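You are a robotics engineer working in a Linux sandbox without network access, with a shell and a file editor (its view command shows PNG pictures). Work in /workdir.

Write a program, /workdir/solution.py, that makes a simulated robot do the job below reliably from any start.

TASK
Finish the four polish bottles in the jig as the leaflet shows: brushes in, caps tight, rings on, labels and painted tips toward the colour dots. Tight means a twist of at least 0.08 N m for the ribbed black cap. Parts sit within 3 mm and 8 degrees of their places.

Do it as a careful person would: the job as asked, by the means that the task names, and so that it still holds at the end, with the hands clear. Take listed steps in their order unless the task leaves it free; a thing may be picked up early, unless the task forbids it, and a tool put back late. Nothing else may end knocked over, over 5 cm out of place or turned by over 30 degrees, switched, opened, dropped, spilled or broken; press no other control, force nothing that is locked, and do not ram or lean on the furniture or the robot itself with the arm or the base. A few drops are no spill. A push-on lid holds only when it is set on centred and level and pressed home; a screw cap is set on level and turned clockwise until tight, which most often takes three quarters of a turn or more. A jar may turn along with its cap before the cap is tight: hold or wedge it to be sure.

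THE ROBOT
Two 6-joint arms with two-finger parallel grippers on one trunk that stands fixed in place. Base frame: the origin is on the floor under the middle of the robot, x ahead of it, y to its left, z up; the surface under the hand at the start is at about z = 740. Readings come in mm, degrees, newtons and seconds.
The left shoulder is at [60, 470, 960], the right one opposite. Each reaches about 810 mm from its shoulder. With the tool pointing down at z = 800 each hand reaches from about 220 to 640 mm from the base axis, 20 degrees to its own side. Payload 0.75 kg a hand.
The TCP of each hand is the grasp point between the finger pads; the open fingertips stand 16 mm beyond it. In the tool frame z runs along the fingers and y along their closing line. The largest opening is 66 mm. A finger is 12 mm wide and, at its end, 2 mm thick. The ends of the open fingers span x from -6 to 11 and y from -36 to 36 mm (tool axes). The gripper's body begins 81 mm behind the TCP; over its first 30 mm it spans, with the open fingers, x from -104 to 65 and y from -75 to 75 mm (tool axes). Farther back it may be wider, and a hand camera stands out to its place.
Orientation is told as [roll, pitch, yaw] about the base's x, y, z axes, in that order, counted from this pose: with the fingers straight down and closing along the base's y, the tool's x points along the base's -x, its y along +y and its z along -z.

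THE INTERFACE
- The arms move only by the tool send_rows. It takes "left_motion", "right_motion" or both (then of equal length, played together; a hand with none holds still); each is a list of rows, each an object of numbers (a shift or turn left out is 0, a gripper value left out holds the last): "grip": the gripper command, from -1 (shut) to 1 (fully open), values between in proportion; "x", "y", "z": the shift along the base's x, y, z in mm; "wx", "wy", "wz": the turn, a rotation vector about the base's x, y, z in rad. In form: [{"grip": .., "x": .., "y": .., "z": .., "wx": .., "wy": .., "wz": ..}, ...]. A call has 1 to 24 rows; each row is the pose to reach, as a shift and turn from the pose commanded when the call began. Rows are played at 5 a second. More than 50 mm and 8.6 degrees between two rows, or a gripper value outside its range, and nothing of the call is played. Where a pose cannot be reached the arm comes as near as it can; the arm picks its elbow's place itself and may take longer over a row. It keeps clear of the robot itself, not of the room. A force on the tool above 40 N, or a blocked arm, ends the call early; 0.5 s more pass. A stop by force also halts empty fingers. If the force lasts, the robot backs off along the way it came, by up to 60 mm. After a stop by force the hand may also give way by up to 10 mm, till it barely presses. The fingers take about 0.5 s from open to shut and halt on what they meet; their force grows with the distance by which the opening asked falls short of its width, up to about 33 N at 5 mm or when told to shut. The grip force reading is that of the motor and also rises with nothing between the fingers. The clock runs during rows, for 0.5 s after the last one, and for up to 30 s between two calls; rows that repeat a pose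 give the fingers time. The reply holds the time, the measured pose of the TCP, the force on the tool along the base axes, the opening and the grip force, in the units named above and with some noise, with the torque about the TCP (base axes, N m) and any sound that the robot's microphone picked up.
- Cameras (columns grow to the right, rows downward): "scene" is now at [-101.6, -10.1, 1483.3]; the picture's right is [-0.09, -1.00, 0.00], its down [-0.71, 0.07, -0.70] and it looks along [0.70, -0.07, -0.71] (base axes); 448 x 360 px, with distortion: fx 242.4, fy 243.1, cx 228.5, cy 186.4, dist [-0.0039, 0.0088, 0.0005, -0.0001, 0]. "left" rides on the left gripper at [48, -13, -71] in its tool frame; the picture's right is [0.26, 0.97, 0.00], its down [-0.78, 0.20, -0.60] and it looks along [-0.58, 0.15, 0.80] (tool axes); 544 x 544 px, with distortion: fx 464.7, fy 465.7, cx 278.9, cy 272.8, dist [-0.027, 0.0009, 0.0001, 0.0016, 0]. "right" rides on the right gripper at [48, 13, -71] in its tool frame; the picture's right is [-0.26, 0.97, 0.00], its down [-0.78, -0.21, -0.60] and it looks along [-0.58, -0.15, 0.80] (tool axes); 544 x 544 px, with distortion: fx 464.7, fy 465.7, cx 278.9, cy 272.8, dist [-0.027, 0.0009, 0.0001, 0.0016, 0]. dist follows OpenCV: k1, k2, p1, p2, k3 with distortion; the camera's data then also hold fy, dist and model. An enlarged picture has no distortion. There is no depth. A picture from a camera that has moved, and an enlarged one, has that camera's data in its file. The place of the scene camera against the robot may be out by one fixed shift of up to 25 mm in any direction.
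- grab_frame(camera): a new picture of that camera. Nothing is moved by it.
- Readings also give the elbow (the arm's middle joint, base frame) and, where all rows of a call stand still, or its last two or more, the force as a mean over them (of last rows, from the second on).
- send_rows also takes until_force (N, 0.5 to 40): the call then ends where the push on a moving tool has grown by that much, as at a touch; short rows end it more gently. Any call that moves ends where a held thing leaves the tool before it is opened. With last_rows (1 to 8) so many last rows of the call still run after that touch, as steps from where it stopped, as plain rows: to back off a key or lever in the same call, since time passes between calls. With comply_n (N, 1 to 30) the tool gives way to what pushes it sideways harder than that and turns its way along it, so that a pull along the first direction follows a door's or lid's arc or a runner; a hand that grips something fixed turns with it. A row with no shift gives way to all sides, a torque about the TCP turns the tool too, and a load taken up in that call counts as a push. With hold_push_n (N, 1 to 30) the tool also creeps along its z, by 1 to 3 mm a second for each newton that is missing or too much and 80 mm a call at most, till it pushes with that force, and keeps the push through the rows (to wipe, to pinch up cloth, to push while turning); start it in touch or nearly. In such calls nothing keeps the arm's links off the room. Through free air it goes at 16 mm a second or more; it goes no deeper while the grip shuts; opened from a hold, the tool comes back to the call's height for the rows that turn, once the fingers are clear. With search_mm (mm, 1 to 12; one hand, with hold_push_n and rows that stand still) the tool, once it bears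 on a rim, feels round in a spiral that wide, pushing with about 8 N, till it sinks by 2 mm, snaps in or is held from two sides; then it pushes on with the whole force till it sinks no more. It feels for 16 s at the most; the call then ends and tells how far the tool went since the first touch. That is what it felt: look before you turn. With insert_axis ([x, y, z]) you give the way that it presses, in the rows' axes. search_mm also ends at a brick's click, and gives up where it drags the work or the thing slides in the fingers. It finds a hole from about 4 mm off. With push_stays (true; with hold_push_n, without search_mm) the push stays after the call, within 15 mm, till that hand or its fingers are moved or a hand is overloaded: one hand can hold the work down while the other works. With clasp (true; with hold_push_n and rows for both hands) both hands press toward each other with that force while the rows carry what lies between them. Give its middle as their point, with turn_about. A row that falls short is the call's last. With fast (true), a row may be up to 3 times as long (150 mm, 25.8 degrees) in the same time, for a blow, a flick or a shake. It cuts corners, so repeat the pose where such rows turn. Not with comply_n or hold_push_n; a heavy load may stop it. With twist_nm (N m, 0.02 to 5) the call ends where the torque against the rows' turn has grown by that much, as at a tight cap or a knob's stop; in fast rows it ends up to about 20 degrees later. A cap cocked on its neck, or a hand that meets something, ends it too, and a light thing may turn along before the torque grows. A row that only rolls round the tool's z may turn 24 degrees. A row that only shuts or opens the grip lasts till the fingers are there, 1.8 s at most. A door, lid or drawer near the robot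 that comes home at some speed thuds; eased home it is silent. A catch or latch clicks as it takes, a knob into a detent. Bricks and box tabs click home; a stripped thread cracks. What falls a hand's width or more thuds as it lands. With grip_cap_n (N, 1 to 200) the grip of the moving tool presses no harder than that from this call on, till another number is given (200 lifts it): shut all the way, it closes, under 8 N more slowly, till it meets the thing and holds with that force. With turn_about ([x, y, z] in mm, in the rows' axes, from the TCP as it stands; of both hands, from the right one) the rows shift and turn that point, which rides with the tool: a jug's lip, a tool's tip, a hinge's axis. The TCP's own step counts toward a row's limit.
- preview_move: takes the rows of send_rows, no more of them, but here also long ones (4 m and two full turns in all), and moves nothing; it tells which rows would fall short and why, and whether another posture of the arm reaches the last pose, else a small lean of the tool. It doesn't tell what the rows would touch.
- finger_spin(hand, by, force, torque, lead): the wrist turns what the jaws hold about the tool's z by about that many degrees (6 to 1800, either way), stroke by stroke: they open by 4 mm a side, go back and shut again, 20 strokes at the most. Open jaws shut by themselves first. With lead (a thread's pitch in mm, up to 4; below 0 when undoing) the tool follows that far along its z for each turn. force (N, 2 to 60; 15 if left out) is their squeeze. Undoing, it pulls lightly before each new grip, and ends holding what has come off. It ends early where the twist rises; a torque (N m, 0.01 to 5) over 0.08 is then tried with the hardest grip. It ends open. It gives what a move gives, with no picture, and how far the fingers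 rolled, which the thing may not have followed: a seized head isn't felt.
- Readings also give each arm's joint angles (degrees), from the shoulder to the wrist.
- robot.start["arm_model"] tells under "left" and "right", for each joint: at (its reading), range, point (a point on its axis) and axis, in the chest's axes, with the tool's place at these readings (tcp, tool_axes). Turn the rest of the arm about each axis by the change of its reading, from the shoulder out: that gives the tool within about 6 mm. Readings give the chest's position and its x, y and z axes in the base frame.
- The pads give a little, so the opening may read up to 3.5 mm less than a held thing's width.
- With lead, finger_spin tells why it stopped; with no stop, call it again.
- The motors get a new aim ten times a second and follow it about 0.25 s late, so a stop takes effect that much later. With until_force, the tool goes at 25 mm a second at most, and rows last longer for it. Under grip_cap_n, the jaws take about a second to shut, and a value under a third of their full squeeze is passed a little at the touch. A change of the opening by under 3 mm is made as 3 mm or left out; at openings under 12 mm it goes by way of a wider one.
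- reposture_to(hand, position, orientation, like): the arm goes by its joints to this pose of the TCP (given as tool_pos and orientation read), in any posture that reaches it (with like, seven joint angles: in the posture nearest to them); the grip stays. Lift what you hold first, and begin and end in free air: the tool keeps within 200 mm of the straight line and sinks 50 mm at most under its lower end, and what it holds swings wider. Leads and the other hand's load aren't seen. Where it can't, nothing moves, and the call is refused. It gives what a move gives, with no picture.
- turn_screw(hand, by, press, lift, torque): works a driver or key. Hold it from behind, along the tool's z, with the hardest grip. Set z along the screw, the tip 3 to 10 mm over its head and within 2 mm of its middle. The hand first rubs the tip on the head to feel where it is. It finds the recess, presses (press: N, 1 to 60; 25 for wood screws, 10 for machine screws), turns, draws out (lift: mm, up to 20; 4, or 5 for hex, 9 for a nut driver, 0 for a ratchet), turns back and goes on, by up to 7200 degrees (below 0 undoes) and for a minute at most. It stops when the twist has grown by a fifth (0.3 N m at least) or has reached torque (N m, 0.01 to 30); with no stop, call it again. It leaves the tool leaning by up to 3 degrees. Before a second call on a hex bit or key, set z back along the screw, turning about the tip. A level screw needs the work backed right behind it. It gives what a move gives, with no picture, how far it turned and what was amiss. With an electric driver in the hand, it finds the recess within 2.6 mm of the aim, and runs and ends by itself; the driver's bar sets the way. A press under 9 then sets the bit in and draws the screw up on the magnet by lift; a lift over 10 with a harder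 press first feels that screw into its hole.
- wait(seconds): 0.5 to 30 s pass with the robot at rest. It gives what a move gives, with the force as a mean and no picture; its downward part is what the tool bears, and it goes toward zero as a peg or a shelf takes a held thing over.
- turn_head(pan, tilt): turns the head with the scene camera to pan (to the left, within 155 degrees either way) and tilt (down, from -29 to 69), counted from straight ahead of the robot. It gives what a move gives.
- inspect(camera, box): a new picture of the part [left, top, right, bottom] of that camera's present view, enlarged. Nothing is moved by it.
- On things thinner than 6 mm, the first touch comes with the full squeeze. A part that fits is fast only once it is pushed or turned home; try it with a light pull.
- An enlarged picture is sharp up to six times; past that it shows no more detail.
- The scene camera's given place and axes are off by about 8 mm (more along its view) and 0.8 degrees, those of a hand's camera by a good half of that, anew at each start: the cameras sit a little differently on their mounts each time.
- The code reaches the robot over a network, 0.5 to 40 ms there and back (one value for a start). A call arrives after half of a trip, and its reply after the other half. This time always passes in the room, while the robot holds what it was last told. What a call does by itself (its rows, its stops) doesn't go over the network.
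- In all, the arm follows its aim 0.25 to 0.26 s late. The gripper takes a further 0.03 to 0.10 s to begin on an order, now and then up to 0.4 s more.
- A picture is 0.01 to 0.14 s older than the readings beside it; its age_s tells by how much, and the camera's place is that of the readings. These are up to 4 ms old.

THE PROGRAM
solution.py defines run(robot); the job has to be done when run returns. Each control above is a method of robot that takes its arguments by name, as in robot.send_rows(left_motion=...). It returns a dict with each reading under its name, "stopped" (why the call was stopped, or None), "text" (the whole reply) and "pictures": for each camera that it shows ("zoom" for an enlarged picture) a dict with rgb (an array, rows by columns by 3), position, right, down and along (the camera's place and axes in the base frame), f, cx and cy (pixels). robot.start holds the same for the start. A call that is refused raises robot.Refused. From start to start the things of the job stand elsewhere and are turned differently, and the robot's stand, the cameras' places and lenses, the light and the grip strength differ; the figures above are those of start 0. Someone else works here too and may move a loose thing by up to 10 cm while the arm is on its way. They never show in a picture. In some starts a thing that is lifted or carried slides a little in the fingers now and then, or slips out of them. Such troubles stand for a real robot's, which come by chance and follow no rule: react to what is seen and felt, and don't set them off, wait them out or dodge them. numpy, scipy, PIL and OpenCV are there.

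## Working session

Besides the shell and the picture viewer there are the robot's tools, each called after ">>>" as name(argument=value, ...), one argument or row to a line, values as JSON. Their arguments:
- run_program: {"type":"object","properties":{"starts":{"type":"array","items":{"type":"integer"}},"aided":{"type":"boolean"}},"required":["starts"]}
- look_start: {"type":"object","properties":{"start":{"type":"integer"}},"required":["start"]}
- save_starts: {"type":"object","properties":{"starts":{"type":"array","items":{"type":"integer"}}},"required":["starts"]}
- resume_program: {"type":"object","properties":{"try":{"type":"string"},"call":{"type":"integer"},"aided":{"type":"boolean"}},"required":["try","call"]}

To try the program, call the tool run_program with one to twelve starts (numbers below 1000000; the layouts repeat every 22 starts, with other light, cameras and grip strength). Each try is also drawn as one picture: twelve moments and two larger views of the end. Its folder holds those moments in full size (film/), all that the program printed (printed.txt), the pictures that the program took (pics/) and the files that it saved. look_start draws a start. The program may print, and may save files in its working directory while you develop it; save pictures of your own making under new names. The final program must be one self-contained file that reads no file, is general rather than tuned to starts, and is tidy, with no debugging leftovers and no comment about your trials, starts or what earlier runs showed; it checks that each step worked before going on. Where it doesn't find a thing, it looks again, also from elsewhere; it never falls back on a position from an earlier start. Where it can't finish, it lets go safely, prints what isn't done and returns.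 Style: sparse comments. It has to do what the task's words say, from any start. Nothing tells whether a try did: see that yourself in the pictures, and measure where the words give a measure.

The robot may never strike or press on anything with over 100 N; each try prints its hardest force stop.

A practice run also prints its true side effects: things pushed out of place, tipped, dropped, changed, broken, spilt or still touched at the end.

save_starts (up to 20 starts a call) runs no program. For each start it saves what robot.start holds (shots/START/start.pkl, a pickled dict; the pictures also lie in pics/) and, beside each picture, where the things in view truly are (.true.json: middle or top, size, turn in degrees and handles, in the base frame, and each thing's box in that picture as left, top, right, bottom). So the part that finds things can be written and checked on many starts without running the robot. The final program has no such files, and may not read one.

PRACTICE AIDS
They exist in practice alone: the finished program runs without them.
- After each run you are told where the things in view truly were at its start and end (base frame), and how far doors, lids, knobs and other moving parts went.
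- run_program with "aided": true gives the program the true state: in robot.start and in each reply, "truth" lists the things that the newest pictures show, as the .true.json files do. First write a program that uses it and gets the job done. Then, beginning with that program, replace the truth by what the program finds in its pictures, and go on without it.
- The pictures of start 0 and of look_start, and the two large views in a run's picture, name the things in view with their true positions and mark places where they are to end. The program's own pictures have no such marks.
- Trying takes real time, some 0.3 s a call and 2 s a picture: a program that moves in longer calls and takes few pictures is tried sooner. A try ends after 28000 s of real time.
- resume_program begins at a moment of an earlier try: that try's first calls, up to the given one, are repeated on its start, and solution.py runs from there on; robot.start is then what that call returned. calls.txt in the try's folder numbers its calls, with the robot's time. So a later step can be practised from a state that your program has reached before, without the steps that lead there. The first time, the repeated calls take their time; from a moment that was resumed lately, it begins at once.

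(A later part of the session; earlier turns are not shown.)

```bash
cd /workdir && ls && wc -l src/*.py dev/*.py && cat src/00_base.py src/10_shapes.py
```

```text
build.py
dev
layouts.txt
lg
m1.png
m2.png
mont.py
pics
runs
shots
solution.py
src
start0
vw
   175 src/00_base.py
   179 src/10_shapes.py
   237 src/20_vision.py
   209 src/25_find.py
   256 src/30_arm.py
    89 src/40_space.py
   208 src/45_grasps.py
   263 src/50_bench.py
   197 src/60_job.py
    17 dev/a1.py
    41 dev/a2.py
    47 dev/a3.py
    13 dev/a4.py
    50 dev/a5.py
    27 dev/a6.py
    19 dev/a7.py
     9 dev/a8.py
    30 dev/b1.py
    55 dev/b2.py
    30 dev/b3.py
    21 dev/c1.py
    10 dev/c2.py
     9 dev/c3.py
    12 dev/c4.py
     5 dev/c5.py
    37 dev/collect.py
    44 dev/common.py
    16 dev/e1.py
    12 dev/e2.py
    13 dev/e3.py
    22 dev/e4.py
    30 dev/kin.py
    60 dev/log.py
    20 dev/plot.py
    19 dev/t1.py
    26 dev/trace.py
    58 dev/vis0.py
    38 dev/x0.py
  2603 total
"""Finish four polish bottles in the jig: bottles, brushes, caps, rings.

Lengths are in mm, angles in degrees, poses are 4 x 4 matrices in the base frame.
"""
import functools
import itertools
import os

for _name in ("OMP_NUM_THREADS", "OPENBLAS_NUM_THREADS"):
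    os.environ.setdefault(_name, "1")

import cv2
import numpy as np
from scipy.linalg import block_diag
from scipy.spatial import ConvexHull
from scipy.spatial.transform import Rotation

cv2.setNumThreads(1)

TABLE = 740.0
COLOURS = ("pink", "teal", "purple", "orange")
X, Y, Z = np.eye(3)


class Trouble(Exception):
    """A step did not work and has to be planned again."""


# ---------------------------------------------------------------- geometry

def norm(v):
    return np.linalg.norm(v, axis=-1)


def unit(v):
    return v / np.maximum(norm(v), 1e-9)[..., None]


def turn(vec):
    return cv2.Rodrigues(np.radians(np.asarray(vec, float)))[0]


def turn_of(R):
    return np.degrees(Rotation.from_matrix(R).as_rotvec())


def angle(a, b):
    return np.degrees(np.arccos(np.clip(np.sum(unit(a) * unit(b), -1), -1, 1)))


def heading(v):
    return np.degrees(np.arctan2(v[..., 1], v[..., 0]))


def wrap(a, period=360):
    return (a + period / 2) % period - period / 2


def pose(p=(0, 0, 0), R=None):
    T = np.eye(4)
    T[:3, 3] = p
    if R is not None:
        T[:3, :3] = R
    return T


def flat(x, y, z, yaw):
    return pose((x, y, z), turn(Z * yaw))


def inv(T):
    return pose(-T[:3, :3].T @ T[:3, 3], T[:3, :3].T)


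def apply(T, points):
    return np.asarray(points, float) @ T[:3, :3].T + T[:3, 3]


def shifted(T, d):
    T = T.copy()
    T[..., :3, 3] += d
    return T


def moved(T, step, about=None):
    """T after a shift step[:3] and a turn step[3:] about a point."""
    about = T[:3, 3] if about is None else about
    R = turn(step[3:])
    return pose(R @ (T[:3, 3] - about) + about + step[:3], R @ T[:3, :3])


def gap(A, B, about=None):
    """The step that takes B to A."""
    about = B[:3, 3] if about is None else about
    D = A @ inv(B)
    return np.r_[apply(D, about) - about, turn_of(D[:3, :3])]


def screws(axes, through, about):
    """Motion of a point for one degree about each axis, as columns."""
    axes = np.asarray(axes, float)
    return np.hstack([np.radians(np.cross(axes, about - np.asarray(through))), axes]).T


def slides(axes):
    axes = np.asarray(axes, float)
    return np.hstack([axes, 0 * axes]).T


def frame_with_z(z, x_hint=X):
    z = unit(np.asarray(z, float))
    x = x_hint - z * (x_hint @ z)
    x = unit(x if norm(x) > 1e-3 else np.cross(Y, z))
    return np.stack([x, np.cross(z, x), z], 1)


def grid(*axes):
    return np.stack(np.meshgrid(*axes, indexing="ij"), -1).reshape(-1, len(axes)).astype(float)


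def spread(*sigmas):
    return np.diag(np.square(np.array(sigmas, float)))


# -------------------------------------------------------------- kinematics

DOWN = np.diag([-1.0, 1.0, -1.0])
UPPER_ARM = np.array([59.55, 0.0, 300.0])
FOREARM, HAND = 300.0, 199.7
JOINT_LOW = np.array([-170, -95, 24, -100, 14, -166.0])
JOINT_HIGH = np.array([170, 67, 170, 100, 119, 166.0])


def chain(q):
    """Tool pose, joint places and joint axes, counted from the shoulder."""
    R1 = turn(Z * q[0])
    R2 = R1 @ turn(Y * q[1])
    R3 = R2 @ turn(Y * q[2])
    R4 = R3 @ turn(Z * q[3])
    R5 = R4 @ turn(Y * q[4])
    R6 = R5 @ turn(Z * q[5])
    elbow = R2 @ UPPER_ARM
    wrist = elbow + FOREARM * R3[:, 2]
    places = np.array([0 * Z, 0 * Z, elbow, wrist, wrist, wrist])
    axes = np.array([Z, R1[:, 1], R1[:, 1], R3[:, 2], R4[:, 1], R5[:, 2]])
    return pose(wrist + HAND * R6[:, 2], R6), places, axes


def joints_for(T):
    """Joint angles for one or many tool poses; NaN where out of reach."""
    R = T[..., :3, :3]
    w = T[..., :3, 3] - HAND * R[..., 2]
    a = norm(UPPER_ARM)
    c = (norm(w) ** 2 - a * a - FOREARM ** 2) / (2 * a * FOREARM)
    bend = np.arccos(np.where(np.abs(c) <= 1, c, np.nan))
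    crank = np.arctan2(UPPER_ARM[0], UPPER_ARM[2])
    q0 = np.arctan2(w[..., 1], w[..., 0])
    q1 = (np.arctan2(norm(w[..., :2]), w[..., 2]) - crank
          - np.arctan2(FOREARM * np.sin(bend), a + FOREARM * np.cos(bend)))
    q2 = bend + crank
    c0, s0, c1, s1 = np.cos(q0), np.sin(q0), np.cos(q1 + q2), np.sin(q1 + q2)
    M = np.stack([np.stack([c0 * c1, s0 * c1, -s1], -1), np.stack([-s0, c0, 0 * c0], -1),
                  np.stack([c0 * s1, s0 * s1, c1], -1)], -2) @ R
    return np.degrees(np.stack([q0, q1, q2, np.arctan2(M[..., 1, 2], M[..., 0, 2]),
                                np.arccos(np.clip(M[..., 2, 2], -1, 1)),
                                np.arctan2(M[..., 2, 1], -M[..., 2, 0])], -1))


def within_limits(q):
    return np.all((q >= JOINT_LOW) & (q <= JOINT_HIGH), -1)


def aim(azimuth, tilt=0.0, roll=0.0):
    """Tool axes that lean from straight down toward an azimuth."""
    return turn(Z * azimuth) @ turn(-Y * tilt) @ DOWN @ turn(Z * roll)


# ------------------------------------------------------------------ shapes

def circle(r, z, n=32, centre=(0, 0)):
    a = np.arange(n) * 2 * np.pi / n
    return np.stack([centre[0] + r * np.cos(a), centre[1] + r * np.sin(a), np.full(n, float(z))], 1)


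def lathe(*profile):
    return np.vstack([circle(r, z) for r, z in profile])


def block(xs, ys, zs, rounding=0.0):
    if not rounding:
        return grid(xs, ys, zs)
    lats = np.radians([0, 30, 60, 90])
    ball = np.vstack([circle(np.cos(a), np.sin(a), 16)[:5] for a in lats])
    sides = grid(*[(-1, 1)] * 3)
    cores = grid(xs, ys, zs) - rounding * sides
    return np.unique(np.round(cores[:, None] + rounding * ball * sides[:, None], 3).reshape(-1, 3), axis=0)


def skin(xs, ys, zs, step):
    points = grid(*[np.linspace(a, b, int((b - a) / step) + 2) for a, b in (xs, ys, zs)])
    return points[np.any((points == points.min(0)) | (points == points.max(0)), 1)]


FACETS = unit(np.vstack([circle(1, 0, 16), circle(1, 1, 8), circle(1, -1, 8), Z, -Z]))


class Solid:
    """A convex piece: its corner points, its bounding planes and its tone. A rooted one has no underside."""

    def __init__(self, points, tone=None, traced=True, rooted=False):
        self.points, self.tone, self.traced = np.asarray(points, float), tone, traced
        own = ConvexHull(self.points).equations[:, :3] if len(points) <= 16 else np.zeros((0, 3))
        self.normals = np.unique(np.round(np.vstack([own, FACETS]), 4), axis=0)
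        self.normals = self.normals[(self.normals[:, 2] > -0.1) | (not rooted)]
        self.extent = (self.points @ self.normals.T).max(0)
        self.centre = (self.points.min(0) + self.points.max(0)) / 2
        self.radius = norm(self.points - self.centre).max()

    def distance(self, points):
        return (points @ self.normals.T - self.extent).max(-1)

    def surface(self, step=5.0):
        """Points spread over its faces."""
        spans = zip(self.points.min(0), self.points.max(0))
        rays = skin(*spans, step) - self.points.mean(0)
        slope = np.maximum(rays @ self.normals.T, 1e-9)
        return self.points.mean(0) + rays * ((self.extent - self.points.mean(0) @ self.normals.T) / slope).min(1)[:, None]

    def entry(self, origin, rays, grow=0.0):
        """How far along each ray it enters the solid; infinite if it misses."""
        slope = rays @ self.normals.T
        at = (self.extent + grow - origin @ self.normals.T) / np.where(np.abs(slope) < 1e-9, 1e-9, slope)
        enter = np.where(slope < 0, at, 0).max(-1)
        return np.where(enter < np.where(slope >= 0, at, np.inf).min(-1), enter, np.inf)


class Mark:
    """A closed line on a face, with the tone to its left; a bore's rim shows only through its window."""

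    def __init__(self, points, facing=Z, tone=None, step=2.0, window=None):
        points = np.asarray(points, float)
        sides = np.roll(points, -1, 0) - points
        counts = np.maximum(1, np.round(norm(sides) / step)).astype(int)
        self.points = np.vstack([p + s * ((np.arange(n) + 0.5) / n)[:, None]
                                 for p, s, n in zip(points, sides, counts)])
        self.along = np.repeat(unit(sides), counts, 0)
        self.facing, self.tone, self.window = np.asarray(facing, float), tone, window


class Shape:
    """Solids and marks, with the attitudes in which the thing may be found."""

    def __init__(self, name, solids, marks=(), step=1.5, attitudes=()):
        self.name, self.solids, self.marks, self.step = name, solids, list(marks), step
        self.attitudes, self.tone = attitudes, solids[0].tone
        self.points = np.vstack([s.points for s in solids])
        self.radius = norm(self.points).max()
        self.surface = np.vstack([solid.surface() for solid in solids]) if len(attitudes) else self.points


class Body:
    """A shape with its pose and the covariance of that pose."""

    def __init__(self, shape, T, cov=None):
        self.shape, self.T = shape, T
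        self.cov = spread(5, 5, 5, 5, 5, 5) if cov is None else cov

    @property
    def at(self):
        return self.T[:3, 3]


def square(x, y, a, b, z):
    return [(x - a, y - b, z), (x + a, y - b, z), (x + a, y + b, z), (x - a, y + b, z)]


JIG_TOP = TABLE + 25
POCKET_DEPTH = 17.0
POCKETS = np.array([((i - 1.5) * 72, 3, 0) for i in range(4)])
DOTS = POCKETS + (-18, -26, 0)
JIG = Shape("jig", [Solid(block((-150, 150), (-33, 33), (-25, 0)), traced=False, rooted=True)],
            [Mark(square(0, 0, 150, 33, 0), step=5)]
            + [Mark(square(x, y, 14.85, 14.85, 0), step=3.3) for x, y, _ in POCKETS]
            + [Mark(circle(6.9, 0, 20, dot), tone=colour) for dot, colour in zip(DOTS, COLOURS)])


def attitudes(*groups):
    return np.array([turn(Z * azimuth) @ turn(Y * tilt) @ turn(Z * spin)
                     for tilts, azimuths, spins in groups for tilt, azimuth, spin in grid(tilts, azimuths, spins)])


def around(step, end=360):
    return np.arange(0, end, step)


BOTTLE_ATTITUDES = attitudes(([0], around(10, 90), [0]), ([90], around(12), [0]),
                             ([22, 48, 70], around(20), [0, 30, 60]))
RING_ATTITUDES = attitudes(([0, 180], around(15), [0]), ([25], around(60), around(20)),
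                           ([90], around(20), [-70, 70]))
LABEL = np.array([(-10, -14.2, -6.6), (10, -14.2, -6.6), (10, -14.2, 7.4), (-10, -14.2, 7.4)])


def bottle(colour, labelled=False):
    """The label is on its -y face."""
    solids = [Solid(block((-14, 14), (-14, 14), (-24, 12), 3), colour), Solid(lathe((6.2, 12.5), (6.2, 24)), "white")]
    marks = [Mark(circle(4.2, 24, 16))] + [Mark(LABEL, -Y, "white")] * labelled
    return Shape("bottle", solids, marks, attitudes=BOTTLE_ATTITUDES)


def ring(colour):
    """The painted tip points along -y."""
    edge = ((5.4, -14), (6.3, -16.5), (6.8, -20), (6.5, -29), (5.1, -32.4), (2.7, -35.2), (0.6, -36.6), (0, -14))
    nail = [(side * x, y, 5.4 - 3.4 * (x / 6.8) ** 2) for x, y in edge for side in (-1, 1)]
    marks = [Mark(circle(10.9, z)[::-1], tone=colour, window=(10.9, -z)) for z in (-5, 5)]
    return Shape("ring", [Solid(lathe((14, -5), (14, 5)), colour), Solid(nail, colour)], marks,
                 attitudes=RING_ATTITUDES)


CAP = Shape("cap", [Solid(lathe((9.9, -18), (9.9, 15.4), (8.9, 18)), "black")],
            [Mark(circle(8.9, 18, 16)), Mark(circle(6.6, -18, 16)[::-1], -Z, "black")],
            attitudes=attitudes(([0], [0], [0]), ([90], around(10, 180), [0]), ([68], around(20), [0])))
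BRUSH_HEAD = [Solid(lathe((4.5, 14.1), (4.5, 25), (3.75, 26)), "white"), Solid(lathe((6, 12.6), (6, 14.1)), "white")]
BRUSH = Shape("brush", BRUSH_HEAD, step=1.0)
BOTTLE_BOARD = Shape("board", [Solid(block((-135, 135), (-75, 75), (-8, 0), 1), "wood", rooted=True)], step=6)
BRUSH_BOARD = Shape("board", [Solid(block((-135, 135), (-70, 70), (-8, 0), 1), "wood", rooted=True),
                              Solid(block((-125, 125), (21, 51), (0, 42)), "wood", traced=False)],
                    [Mark(square(0, 36, 125, 15, 42), step=6)], step=6)
RACK_HOLES = np.array([(x, 36, 29.4) for x in (-99, -33, 33, 99)])


def finger(side, opening):
    h = opening / 2
    corners = np.vstack([grid((-1.6, 8.4), (h, h + 1.8), (16,)), grid((-28.6, 28), (h + 7.5,), (-60,)),
                         grid((-25, 23.6), (h + 35.3,), (-60,))])
    return corners * (1, side, 1)


def fingers(opening):
    return Shape("fingers", [Solid(finger(side, opening), "black") for side in (-1, 1)])


HAND_BODY = np.vstack([skin((-30, 30), (-78, 78), (-105, -78), 24), skin((40, 68), (-27, 27), (-100, -70), 24),
                       skin((-115, -30), (-27, 27), (-145, -100), 30), circle(42, -150, 8), circle(42, -210, 8)])


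def finger_points(opening):
    points = []
    for side in (-1, 1):
        tip, root = finger(side, opening).reshape(2, 2, 2, 3)
        root = root.swapaxes(0, 1)
        for z in (16, 11, 6, 0, -7, -15, -24, -35, -48, -60):
            back, front = tip + (root - tip) * (16 - z) / 76
            points += [back + (front - back) * k for k in np.linspace(0, 1, 4)]
    return np.vstack(points)
```

```bash
cd /workdir && cat src/20_vision.py src/25_find.py
```

```text
# ------------------------------------------------------------------ vision

def ramp(value, low, high):
    return np.clip((value - low) / (high - low), 0, 1)


def white_balance(rgb):
    """Channel gains that give the plain surroundings one and the same warm grey."""
    pixels = np.float32(rgb[::3, ::3]).reshape(-1, 3)
    top = pixels.max(1)
    plain = pixels[(top > 0.6 * np.percentile(top, 85)) & (pixels.min(1) > 0.7 * top)]
    return np.float32((1, 0.95, 0.93)) / np.median(plain / plain[:, :1], 0)


class View:
    """An undistorted picture with the pose of its camera."""

    def __init__(self, rgb, f, centre, T, screens=(), slop=1.5):
        self.image = np.float32(rgb) * np.float32(160 / max(np.percentile(rgb[::4, ::4].max(2), 85), 60))
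        self.f, self.centre, self.T, self.screens = f, np.array(centre, float), T, list(screens)
        self.size = np.array(rgb.shape[1::-1])
        self.slop, self.tones = slop, {}

    @property
    def eye(self):
        return self.T[:3, 3]

    def renew(self):
        """Takes over what has been learnt about the camera's place since."""
        change = self.camera.place(self.q) @ inv(self.T)
        for body in [self] + self.screens:
            body.T = change @ body.T

    def project(self, points):
        p = (points - self.eye) @ self.T[:3, :3]
        return self.f * p[..., :2] / np.maximum(p[..., 2:], 1.0) + self.centre

    def rays(self, uv):
        uv = np.asarray(uv, float)
        return unit(np.concatenate([(uv - self.centre) / self.f, np.ones_like(uv[..., :1])], -1)) @ self.T[:3, :3].T

    def on_level(self, uv, z):
        rays = self.rays(uv)
        return self.eye + rays * ((z - self.eye[2]) / np.minimum(rays[..., 2], -1e-3))[..., None]

    def scale(self, point):
        """Pixels for a millimetre at that place."""
        return self.f / np.maximum((point - self.eye) @ self.T[:3, 2], 1.0)

    def shows(self, uv, border=3):
        return np.all((uv >= border) & (uv < self.size - border), -1)

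    def tone(self, name):
        """For each pixel, how well it matches a tone, from 0 to 1."""
        if not self.tones:
            self.smooth = cv2.GaussianBlur(self.image, (0, 0), 0.8)
            self.tones["hsv"] = cv2.split(cv2.cvtColor(self.smooth, cv2.COLOR_RGB2HSV))
        if name not in self.tones:
            self.tones[name] = np.float32(tone_match(name, *self.tones["hsv"]))
        return self.tones[name]

    def blobs(self, name, least, known=(), thick=1):
        """Middles and areas of the patches of a tone, leaving out thin lines and the known clouds of points."""
        mask = np.uint8(self.tone(name) > 0.5)
        for points in known:
            stamp(mask, self.project(points.mean(0) + (points - points.mean(0)) * 1.15), 0)
        if thick > 1:
            mask = cv2.morphologyEx(mask, cv2.MORPH_CLOSE, np.ones((thick // 2, thick // 2)))
            mask = cv2.morphologyEx(mask, cv2.MORPH_OPEN, cv2.getStructuringElement(cv2.MORPH_ELLIPSE, (thick, thick)))
        _, _, stats, centres = cv2.connectedComponentsWithStats(mask)
        keep = np.flatnonzero(stats[1:, 4] >= least) + 1
        return centres[keep], stats[keep, 4]


def stamp(canvas, uv, value):
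    cv2.fillConvexPoly(canvas, np.int32(np.round(cv2.convexHull(np.float32(uv)) * 8)), value, shift=3)


def tone_match(name, hue, sat, value):
    def band(middle, width):
        return ramp(np.abs(wrap(hue - middle)), width + 4, width - 4)

    if name == "black":
        return ramp(value + sat * value, 125, 85)
    if name == "white":
        return ramp(sat, 0.35, 0.2) * ramp(value, 60, 100)
    lit = ramp(sat * value, 8, 20)
    if name == "pink":
        return band(335, 22) * ramp(sat, 0.22, 0.34) * lit
    if name == "teal":
        return band(178, 30) * ramp(sat, 0.22, 0.38) * lit
    if name == "purple":
        return band(275, 28) * ramp(sat, 0.25, 0.4) * lit
    if name == "orange":
        return band(12, 14) * ramp(sat, 0.58, 0.7) * lit
    return band(33, 10) * ramp(sat, 0.28, 0.4) * lit


def sample(image, uv):
    uv = np.float32(uv)
    return cv2.remap(image, uv[..., 0], uv[..., 1], cv2.INTER_LINEAR, borderMode=cv2.BORDER_REPLICATE)


def hidden(eye, points, bodies, tones=None, skip=None, grow=1.5):
    """Which points lie behind one of the bodies, or before one of their own tone."""
    reach = norm(points - eye)
    rays = (points - eye) / reach[:, None]
    out = np.zeros(len(points), bool)
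    for body in bodies:
        origin, local = apply(inv(body.T), eye), rays @ body.T[:3, :3]
        for solid in body.shape.solids:
            to = solid.centre - origin
            near = np.flatnonzero(to @ to - (local @ to) ** 2 < (solid.radius + grow) ** 2)
            if skip is not None:
                near = near[skip[near] != id(solid)]
            if len(near):
                entry = solid.entry(origin, local[near], grow)
                out[near] |= entry < reach[near] - 2 * grow - 0.5
                if tones is not None and solid.tone:
                    out[near] |= np.isfinite(entry) & (tones[near] == solid.tone)
    return out


def outline(view, shape, T, others=()):
    """Points on the visible edges of a shape, their outward normals in the picture, their tones."""
    pieces = []
    for solid in shape.solids:
        if solid.traced:
            points = apply(T, solid.points)
            uv = view.project(points)
            loop = cv2.convexHull(np.float32(uv), returnPoints=False)[:, 0]
            loop = np.r_[loop, loop[0]]
            run = np.r_[0, np.cumsum(norm(np.diff(uv[loop], axis=0)) + 1e-6)]
            count = int(np.clip(run[-1] / view.scale(points.mean(0)) / shape.step, 12, 160))
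            at = np.interp((np.arange(count) + 0.5) / count * run[-1], run, np.arange(len(run)))
            a, b = points[loop[at.astype(int)]], points[loop[at.astype(int) + 1]]
            pieces.append((a + (b - a) * (at % 1)[:, None], unit(b - a), solid.tone, id(solid)))
    for mark in shape.marks:
        rays = unit(apply(inv(T), view.eye) - mark.points)
        rise = rays @ mark.facing
        keep = rise > 0.15
        if mark.window:
            radius, level = mark.window
            keep = norm((mark.points * rays[:, 2:] + rays * (level - mark.points[:, 2:]))[:, :2]) < radius * abs(rise)
        along = -mark.along * np.sign(rise)[:, None] @ T[:3, :3].T
        pieces.append((apply(T, mark.points[keep]), along[keep], mark.tone, id(shape.solids[0]) if mark.window else 0))
    counts = [len(piece[0]) for piece in pieces]
    points, along = (np.vstack([piece[i] for piece in pieces]) for i in (0, 1))
    tones = np.repeat(np.array([piece[2] for piece in pieces], object), counts)
    owners = np.repeat([piece[3] for piece in pieces], counts)
    uv = view.project(points)
    normals = unit(view.project(points + 0.1 * along) - uv)[:, ::-1] * (1, -1)
    keep = view.shows(uv) & ~hidden(view.eye, points, others, tones)
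    traced = owners != 0
    if len(shape.solids) > 1:
        keep &= ~hidden(view.eye, points, [Body(shape, T)], np.where(traced, tones, None), owners, 0.1)
    return points[keep], normals[keep], tones[keep]


def find_edges(view, uv, normals, tones, radius):
    """Offset along each normal to the likeliest edge, and how clear that edge is."""
    view.tone("black")
    pitch = max(0.5, radius / 12, min(radius, 5) / 4)
    steps = np.arange(-radius - 5 * pitch, radius + 5.1 * pitch, pitch)
    line = uv[:, None] + normals[:, None] * steps[:, None]
    aside = normals[:, None, ::-1] * (1.5, -1.5)
    profile = sum(sample(view.smooth, line + k * aside) for k in (-1, 0, 1)) / 3
    slope = norm(profile[:, 2:] - profile[:, :-2]) / np.sqrt(2 * pitch)
    before, here, after = slope[:, 3:-5], slope[:, 4:-4], slope[:, 5:-3]
    clear = ramp(here, 1.2, 6) * ((here >= before) & (here > after))
    for tone in set(tones) - {None}:
        rows = tones == tone
        match = profile[rows].max(2) if tone == "black" else sample(view.tone(tone), line[rows])
        inside = (match[:, :-10] + match[:, 2:-8]) / 2
        outside = (match[:, 8:-2] + match[:, 10:]) / 2
        if tone == "black":
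            clear[rows] *= ramp(inside / (outside + 5), 0.95, 0.7) * ramp(inside, 135, 95)
        else:
            least = 0.8 * inside if tone == "white" else 0.5 * (1 - outside)
            clear[rows] *= np.maximum(ramp(inside - outside, 0, 0.5), least)
    offsets = steps[5:-5]
    best = (clear * np.minimum(here, 40) ** 0.3 * np.exp(-(offsets / radius) ** 2)).argmax(1)
    a, b, c, clear = (m[np.arange(len(uv)), best] for m in (before, here, after, clear))
    return offsets[best] + pitch * np.clip((a - c) / np.minimum(2 * (a - 2 * b + c), -1e-6), -1, 1), clear


def pixel_motion(view, points, normals, about):
    """How far points move along their normals in the picture for each part of a step."""
    p = (points - view.eye) @ view.T[:3, :3]
    g = np.c_[normals, -np.sum(normals * p[:, :2], 1) / p[:, 2]] * (view.f / p[:, 2:]) @ view.T[:3, :3].T
    return np.hstack([g, np.radians(np.cross(points - about, g))])


class Fit:
    """A shape drawn onto the edges in pictures, starting from a guess with its covariance.

    The pose is the one that the first picture shows; each other camera may be off a little.
    """

    def __init__(self, views, shape, guess, cov, others=(), reach=4.0, start=None):
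        self.shape, self.T, self.cov = shape, guess if start is None else start, cov
        self.score, self.count = 0.0, 0
        prior = np.linalg.inv(block_diag(cov, *[spread(*[view.slop] * 3, 0.3, 0.3, 0.3) for view in views[1:]]))
        slips = np.zeros((len(views), 6))
        for stage in np.geomspace(reach, 0.6, int(2.5 + 2 * np.log(reach / 0.6))):
            traces = [self.trace(view, moved(self.T, slip), stage, others) for view, slip in zip(views, slips)]
            counts = [len(trace[0]) for trace in traces]
            if counts[0] < 10:
                return
            points, motion, offset, clear = (np.concatenate(column) for column in zip(*traces))
            source = np.repeat(np.arange(len(views)), counts)
            J = np.hstack([motion] + [motion * (source == i)[:, None] for i in range(1, len(views))])
            drift = np.r_[gap(self.T, guess, self.T[:3, 3]), slips[1:].ravel()]
            step = np.zeros(len(prior))
            for width in (0.4, 0.25, 0.15, 0.15):
                weight = 11 * clear / (1 + ((offset - J @ step) / width) ** 2)
                info = (J.T * weight) @ J
                step = np.linalg.solve(info + prior, (J.T * weight) @ offset - prior @ drift)
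            self.T = moved(self.T, step[:6])
            slips[1:] += step[6:].reshape(-1, 6)
        self.good = clear / (1 + ((offset - J @ step) / 0.5) ** 4)
        self.scores = [self.good[source == i].sum() / max(count, 1) for i, count in enumerate(counts)]
        self.score, self.count = self.good.sum() / (len(points) + 2), counts[0]
        self.info, self.cov = info[:6, :6], np.linalg.inv(info + prior)[:6, :6]
        self.poses = [moved(self.T, slip) for slip in slips]
        self.points, self.source = points, source

    def trace(self, view, T, reach, others):
        """Edge points, how they move and how far off they are, in units of the search radius."""
        points, normals, tones = outline(view, self.shape, T, view.screens + list(others))
        if not len(points):
            return points, np.zeros((0, 6)), np.zeros(0), np.zeros(0)
        radius = max(2.0, reach * view.scale(T[:3, 3]))
        offset, clear = find_edges(view, view.project(points), normals, tones, radius)
        return points, pixel_motion(view, points, normals, T[:3, 3]) / radius, offset / radius, clear


def spot_jig(view, guess=None, cov=None):
    """The pose of the jig that puts its dots on blobs of their colours, or None."""
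    spots = []
    for colour in COLOURS:
        uv, area = view.blobs(colour, 15)
        places = view.on_level(uv, JIG_TOP)
        slant = np.abs(view.rays(uv)[:, 2]) / (view.rays(uv) @ view.T[:3, 2])
        size = area / view.scale(places) ** 2 / slant
        near = True if guess is None else norm(places - apply(guess, DOTS[len(spots)])) < 60
        keep = (size > 60) & (size < 300) & near
        spots.append([None] + list(zip(uv[keep], places[keep]))[:6])
    best = (0, None)
    for choice in itertools.product(*spots):
        have = [i for i in range(4) if choice[i] is not None]
        if len(have) >= 3:
            places = np.array([choice[i][1] for i in have])
            line, origin = np.polyfit(DOTS[have, 0], places, 1)
            miss = norm(places - origin - DOTS[have, :1] * line).max()
            worth = len(have) - miss / 4 - 6 * abs(norm(line) - 1)
            if worth > best[0]:
                T = flat(*origin, heading(line)) @ pose((0, -DOTS[0, 1], 0))
                best = (worth, T, have, np.array([choice[i][0] for i in have]))
    if best[0] < 1:
        return None
    _, T, have, uv = best
    if guess is None:
        return T
    T, prior = guess, np.linalg.inv(cov)
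    for _ in range(5):
        points = apply(T, DOTS[have])
        J = np.vstack([pixel_motion(view, points, np.tile(n, (len(have), 1)), T[:3, 3]) for n in np.eye(2)])
        miss = (uv - view.project(points)).T.ravel()
        T = moved(T, np.linalg.solve(J.T @ J + prior, J.T @ miss - prior @ gap(T, guess, T[:3, 3])))
    return T


def spot_board(view, shape, others):
    """Fits a board to the largest patch of wood."""
    wood = cv2.morphologyEx(np.uint8(view.tone("wood") > 0.5), cv2.MORPH_OPEN, np.ones((5, 5)))
    patches = cv2.findContours(wood, cv2.RETR_EXTERNAL, cv2.CHAIN_APPROX_SIMPLE)[0]
    if not patches:
        return None
    border = view.on_level(max(patches, key=cv2.contourArea)[:, 0], TABLE + 8)
    (x, y), (a, b), yaw = cv2.minAreaRect(np.float32(border[:, :2]))
    cov = spread(20, 20, 8, 1, 1, 5)
    fits = [Fit([view], shape, flat(x, y, TABLE + 8, yaw + 90 * (b > a) + flip), cov, others, 25) for flip in (0, 180)]
    best = max(fits, key=lambda fit: fit.score)
    return best if best.score > 0.45 else None


def floor_at(point, supports):
    for body in supports:
        solid = body.shape.solids[0]
        if solid.distance(np.r_[apply(inv(body.T), point)[:2], solid.centre[2]]) < 0:
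            return body.at[2]
    return TABLE


def levelled(shape, T, within=10):
    """The pose made exactly upright or lying if it nearly is, else None."""
    R = T[:3, :3]
    axes = {"bottle": (X, -X, Y, -Y, Z), "ring": (Z, -Z), "cap": (Z, -Z, unit(R[2] * (1, 1, 0)))}.get(shape.name, ())
    for axis in axes:
        tilt = angle(R @ axis, Z)
        if tilt < within and norm(axis) > 0:
            return pose(T[:3, 3], turn(unit(np.cross(R @ axis, Z)) * tilt) @ R)
    return None


def grounded(shape, T, eye, floor):
    """The pose slid along the line of sight till the thing touches that level."""
    ray = T[:3, 3] - eye
    return shifted(T, ray / ray[2] * (floor - apply(T, shape.points)[:, 2].min()))


def at_rest(views, shape, T, others, supports, reach):
    """Fits of a thing that lies level or leans on something, marked down as far as they are unlikely."""
    def nearest(fit):
        filled = apply(fit.T, shape.surface)
        return min([solid.distance(apply(inv(body.T), filled)).min()
                    for body in supports for solid in body.shape.solids], default=9.0)

    level, eye = levelled(shape, T), views[0].eye
    fits = []
    if level is not None:
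        for floor in {TABLE} | {body.at[2] for body in supports}:
            guess = grounded(shape, level, eye, floor)
            if any(floor_at(guess[:3, 3] + d, supports) == floor for d in circle(4, 0, 4)):
                fits.append(Fit(views, shape, guess, spread(6, 6, 1, 0.4, 0.4, 10), others, reach + 1))
    if level is None or angle(level[:3, 2], T[:3, 2]) > 3:
        fit = Fit(views, shape, grounded(shape, T, eye, TABLE), spread(8, 8, 3, 10, 10, 12), others, reach)
        fit = Fit(views, shape, grounded(shape, fit.T, eye, TABLE), spread(6, 6, 1.5, 8, 8, 8), others, 1.5, fit.T)
        fit.score -= 0.03 + 0.07 * ramp(nearest(fit), 2, 5)
        fits.append(fit)
    for fit in fits:
        fit.score -= 0.2 * ramp(-nearest(fit), 2.5, 6) + 0.05 * (shape.name == "ring" and fit.T[2, 2] < 0.5)
    return fits


def proposals(view, shape, at, span, others, count):
    """Poses near a point in which the shape covers the most of its tone."""
    half = int(shape.radius * 1.15 + 2)
    size = 2 * (half + int(span)) + 1
    patch = View(np.zeros((size, size, 3), np.uint8), norm(at - view.eye), (size // 2, size // 2),
                 pose(view.eye, frame_with_z(at - view.eye, view.T[:3, 0])))
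    pixels = grid(range(size), range(size))[:, ::-1]
    rays = patch.rays(pixels)
    uv = view.project(view.eye + 100 * rays).reshape(size, size, 2)
    blur = max(0.4 * view.scale(at), 0.3)
    own, white = (sample(cv2.GaussianBlur(view.tone(name), (0, 0), blur), uv) for name in (shape.tone, "white"))
    if shape.name == "cap":
        own = cv2.morphologyEx(own, cv2.MORPH_CLOSE, np.ones((4, 4)))
    if shape.name == "bottle":
        own = np.maximum(own, white * cv2.morphologyEx(own, cv2.MORPH_CLOSE, np.ones((17, 17))) * 0.6)
    tones = np.full(len(rays), shape.tone, object)
    known = view.shows(uv) & ~hidden(view.eye, view.eye + (patch.f - 8) * rays, view.screens + others,
                                     tones, grow=0.5).reshape(size, size)
    evidence = [np.float32((own - 0.3) * known), np.float32(0.7 * (white - 0.5) * known)]
    found = []
    for R in shape.attitudes:
        T, canvas = pose(at, R), np.zeros((size, size), np.uint8)
        for solid in sorted(shape.solids, key=lambda solid: -norm(apply(T, solid.centre) - view.eye)):
            stamp(canvas, patch.project(apply(T, solid.points)), 1 + (solid.tone != shape.tone))
        rims = [np.float32(patch.project(apply(T, mark.points))) for mark in shape.marks if mark.window]
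        if rims:
            area, hole = cv2.intersectConvexConvex(*map(cv2.convexHull, rims))
            if area > 4:
                stamp(canvas, hole, 0)
        canvas = canvas[size // 2 - half:size // 2 + half + 1, size // 2 - half:size // 2 + half + 1]
        match = sum(cv2.matchTemplate(evidence[i - 1], np.float32(canvas == i), cv2.TM_CCORR)
                    for i in range(1, canvas.max() + 1))
        _, worth, _, corner = cv2.minMaxLoc(match)
        found.append((worth, pose(view.eye + patch.f * patch.rays(np.add(corner, half)), R)))
    chosen = {True: [], False: []}
    for worth, T in sorted(found, key=lambda option: -option[0]):
        steady = levelled(shape, T) is not None
        group = chosen[steady]
        if worth > 50 and len(group) < count and all(differ(shape, T, U) for U in group):
            group.append(T)
    return chosen[True] + chosen[False]


def differ(shape, A, B):
    if norm(A[:3, 3] - B[:3, 3]) > 6:
        return True
    R = A[:3, :3].T @ B[:3, :3]
    spin = abs(wrap(heading(R[:, 0]), 90 if shape.name == "bottle" else 360))
    return R[2, 2] < 0.92 or (spin > 22 and shape.name in ("bottle", "ring"))


def turned_over(T):
    return T @ pose(R=turn(X * 180))


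def detect(views, shape, at, span, others, supports):
    """The best fit of a thing that rests near a point, or None."""
    fits = []
    for view in views[:2]:
        for T in proposals(view, shape, at, span, others, 5 if shape.name == "bottle" else 3):
            tries = at_rest([view], shape, T, others, supports, 3.5)
            fits += sorted(tries, key=lambda fit: -fit.score)[:2]
    starts = []
    for fit in sorted(fits, key=lambda fit: -fit.score):
        if fit.score > 0.2 and len(starts) < 6 and all(differ(shape, fit.T, T) for T in starts):
            starts.append(fit.T)
    if shape.name == "cap":
        starts = starts[:3] + [T @ pose(Z * along) for T in starts[:1] for along in (-5, 5)]
        starts += [turned_over(T) for T in starts]
    fits = [fit for T in starts for fit in at_rest(views, shape, T, others, supports, 3.0)]
    return max(fits, key=lambda fit: fit.score, default=None)


def patch_values(view, image, T, points, facing, others):
    """The picture's values at those points of a face that show, and how squarely it is seen."""
    points = apply(T, points)
    uv = view.project(points)
    shown = view.shows(uv) & ~hidden(view.eye, points, view.screens + others, grow=1.0)
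    weight = ramp(unit(view.eye - points.mean(0)) @ T[:3, :3] @ facing, 0.2, 0.45) * ramp(shown.mean(), 0.2, 0.5)
    return (np.median(sample(image, uv[None, shown])), weight) if weight else (0.0, 0.0)


def quarter(T, count):
    return T @ pose(R=turn(Z * 90 * count))


def label_signs(view, T, colour, others):
    """For each side of a bottle: above 0 where the label shows, below 0 where there is none."""
    signs = np.zeros(4)
    for k in range(4):
        (label, weight), (foot, _) = (
            patch_values(view, view.tone(colour), quarter(T, k), grid(range(-8, 9, 2), [-14], heights), -Y, others)
            for heights in (range(-4, 6), range(-19, -9)))
        white, _ = patch_values(view, view.tone("white"), quarter(T, k), grid(range(-8, 9, 2), [-14], range(-4, 6)), -Y, others)
        signs[k] = weight * (-1 if label > 0.6 else (label < 0.3) * max(foot > 0.5, 0.6 * (white > 0.7)))
    return signs


def bore_signs(view, T, others):
    """For the lower and the upper end of a cap: above 0 where the bore shows, below 0 where it is shut."""
    view.tone("black")
    signs = np.zeros(2)
    for k, end in enumerate((-1, 1)):
        (inner, weight), (rim, seen) = (
            patch_values(view, view.smooth.sum(2), T, lathe(*[(r, 18 * end) for r in radii]), Z * end, others)
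            for radii in ((2, 3.5, 5), (7.6, 8.2)))
        signs[k] = min(weight, seen) * (2 * ramp(inner / max(rim, 1), 0.93, 0.8) - 1)
    return signs
```

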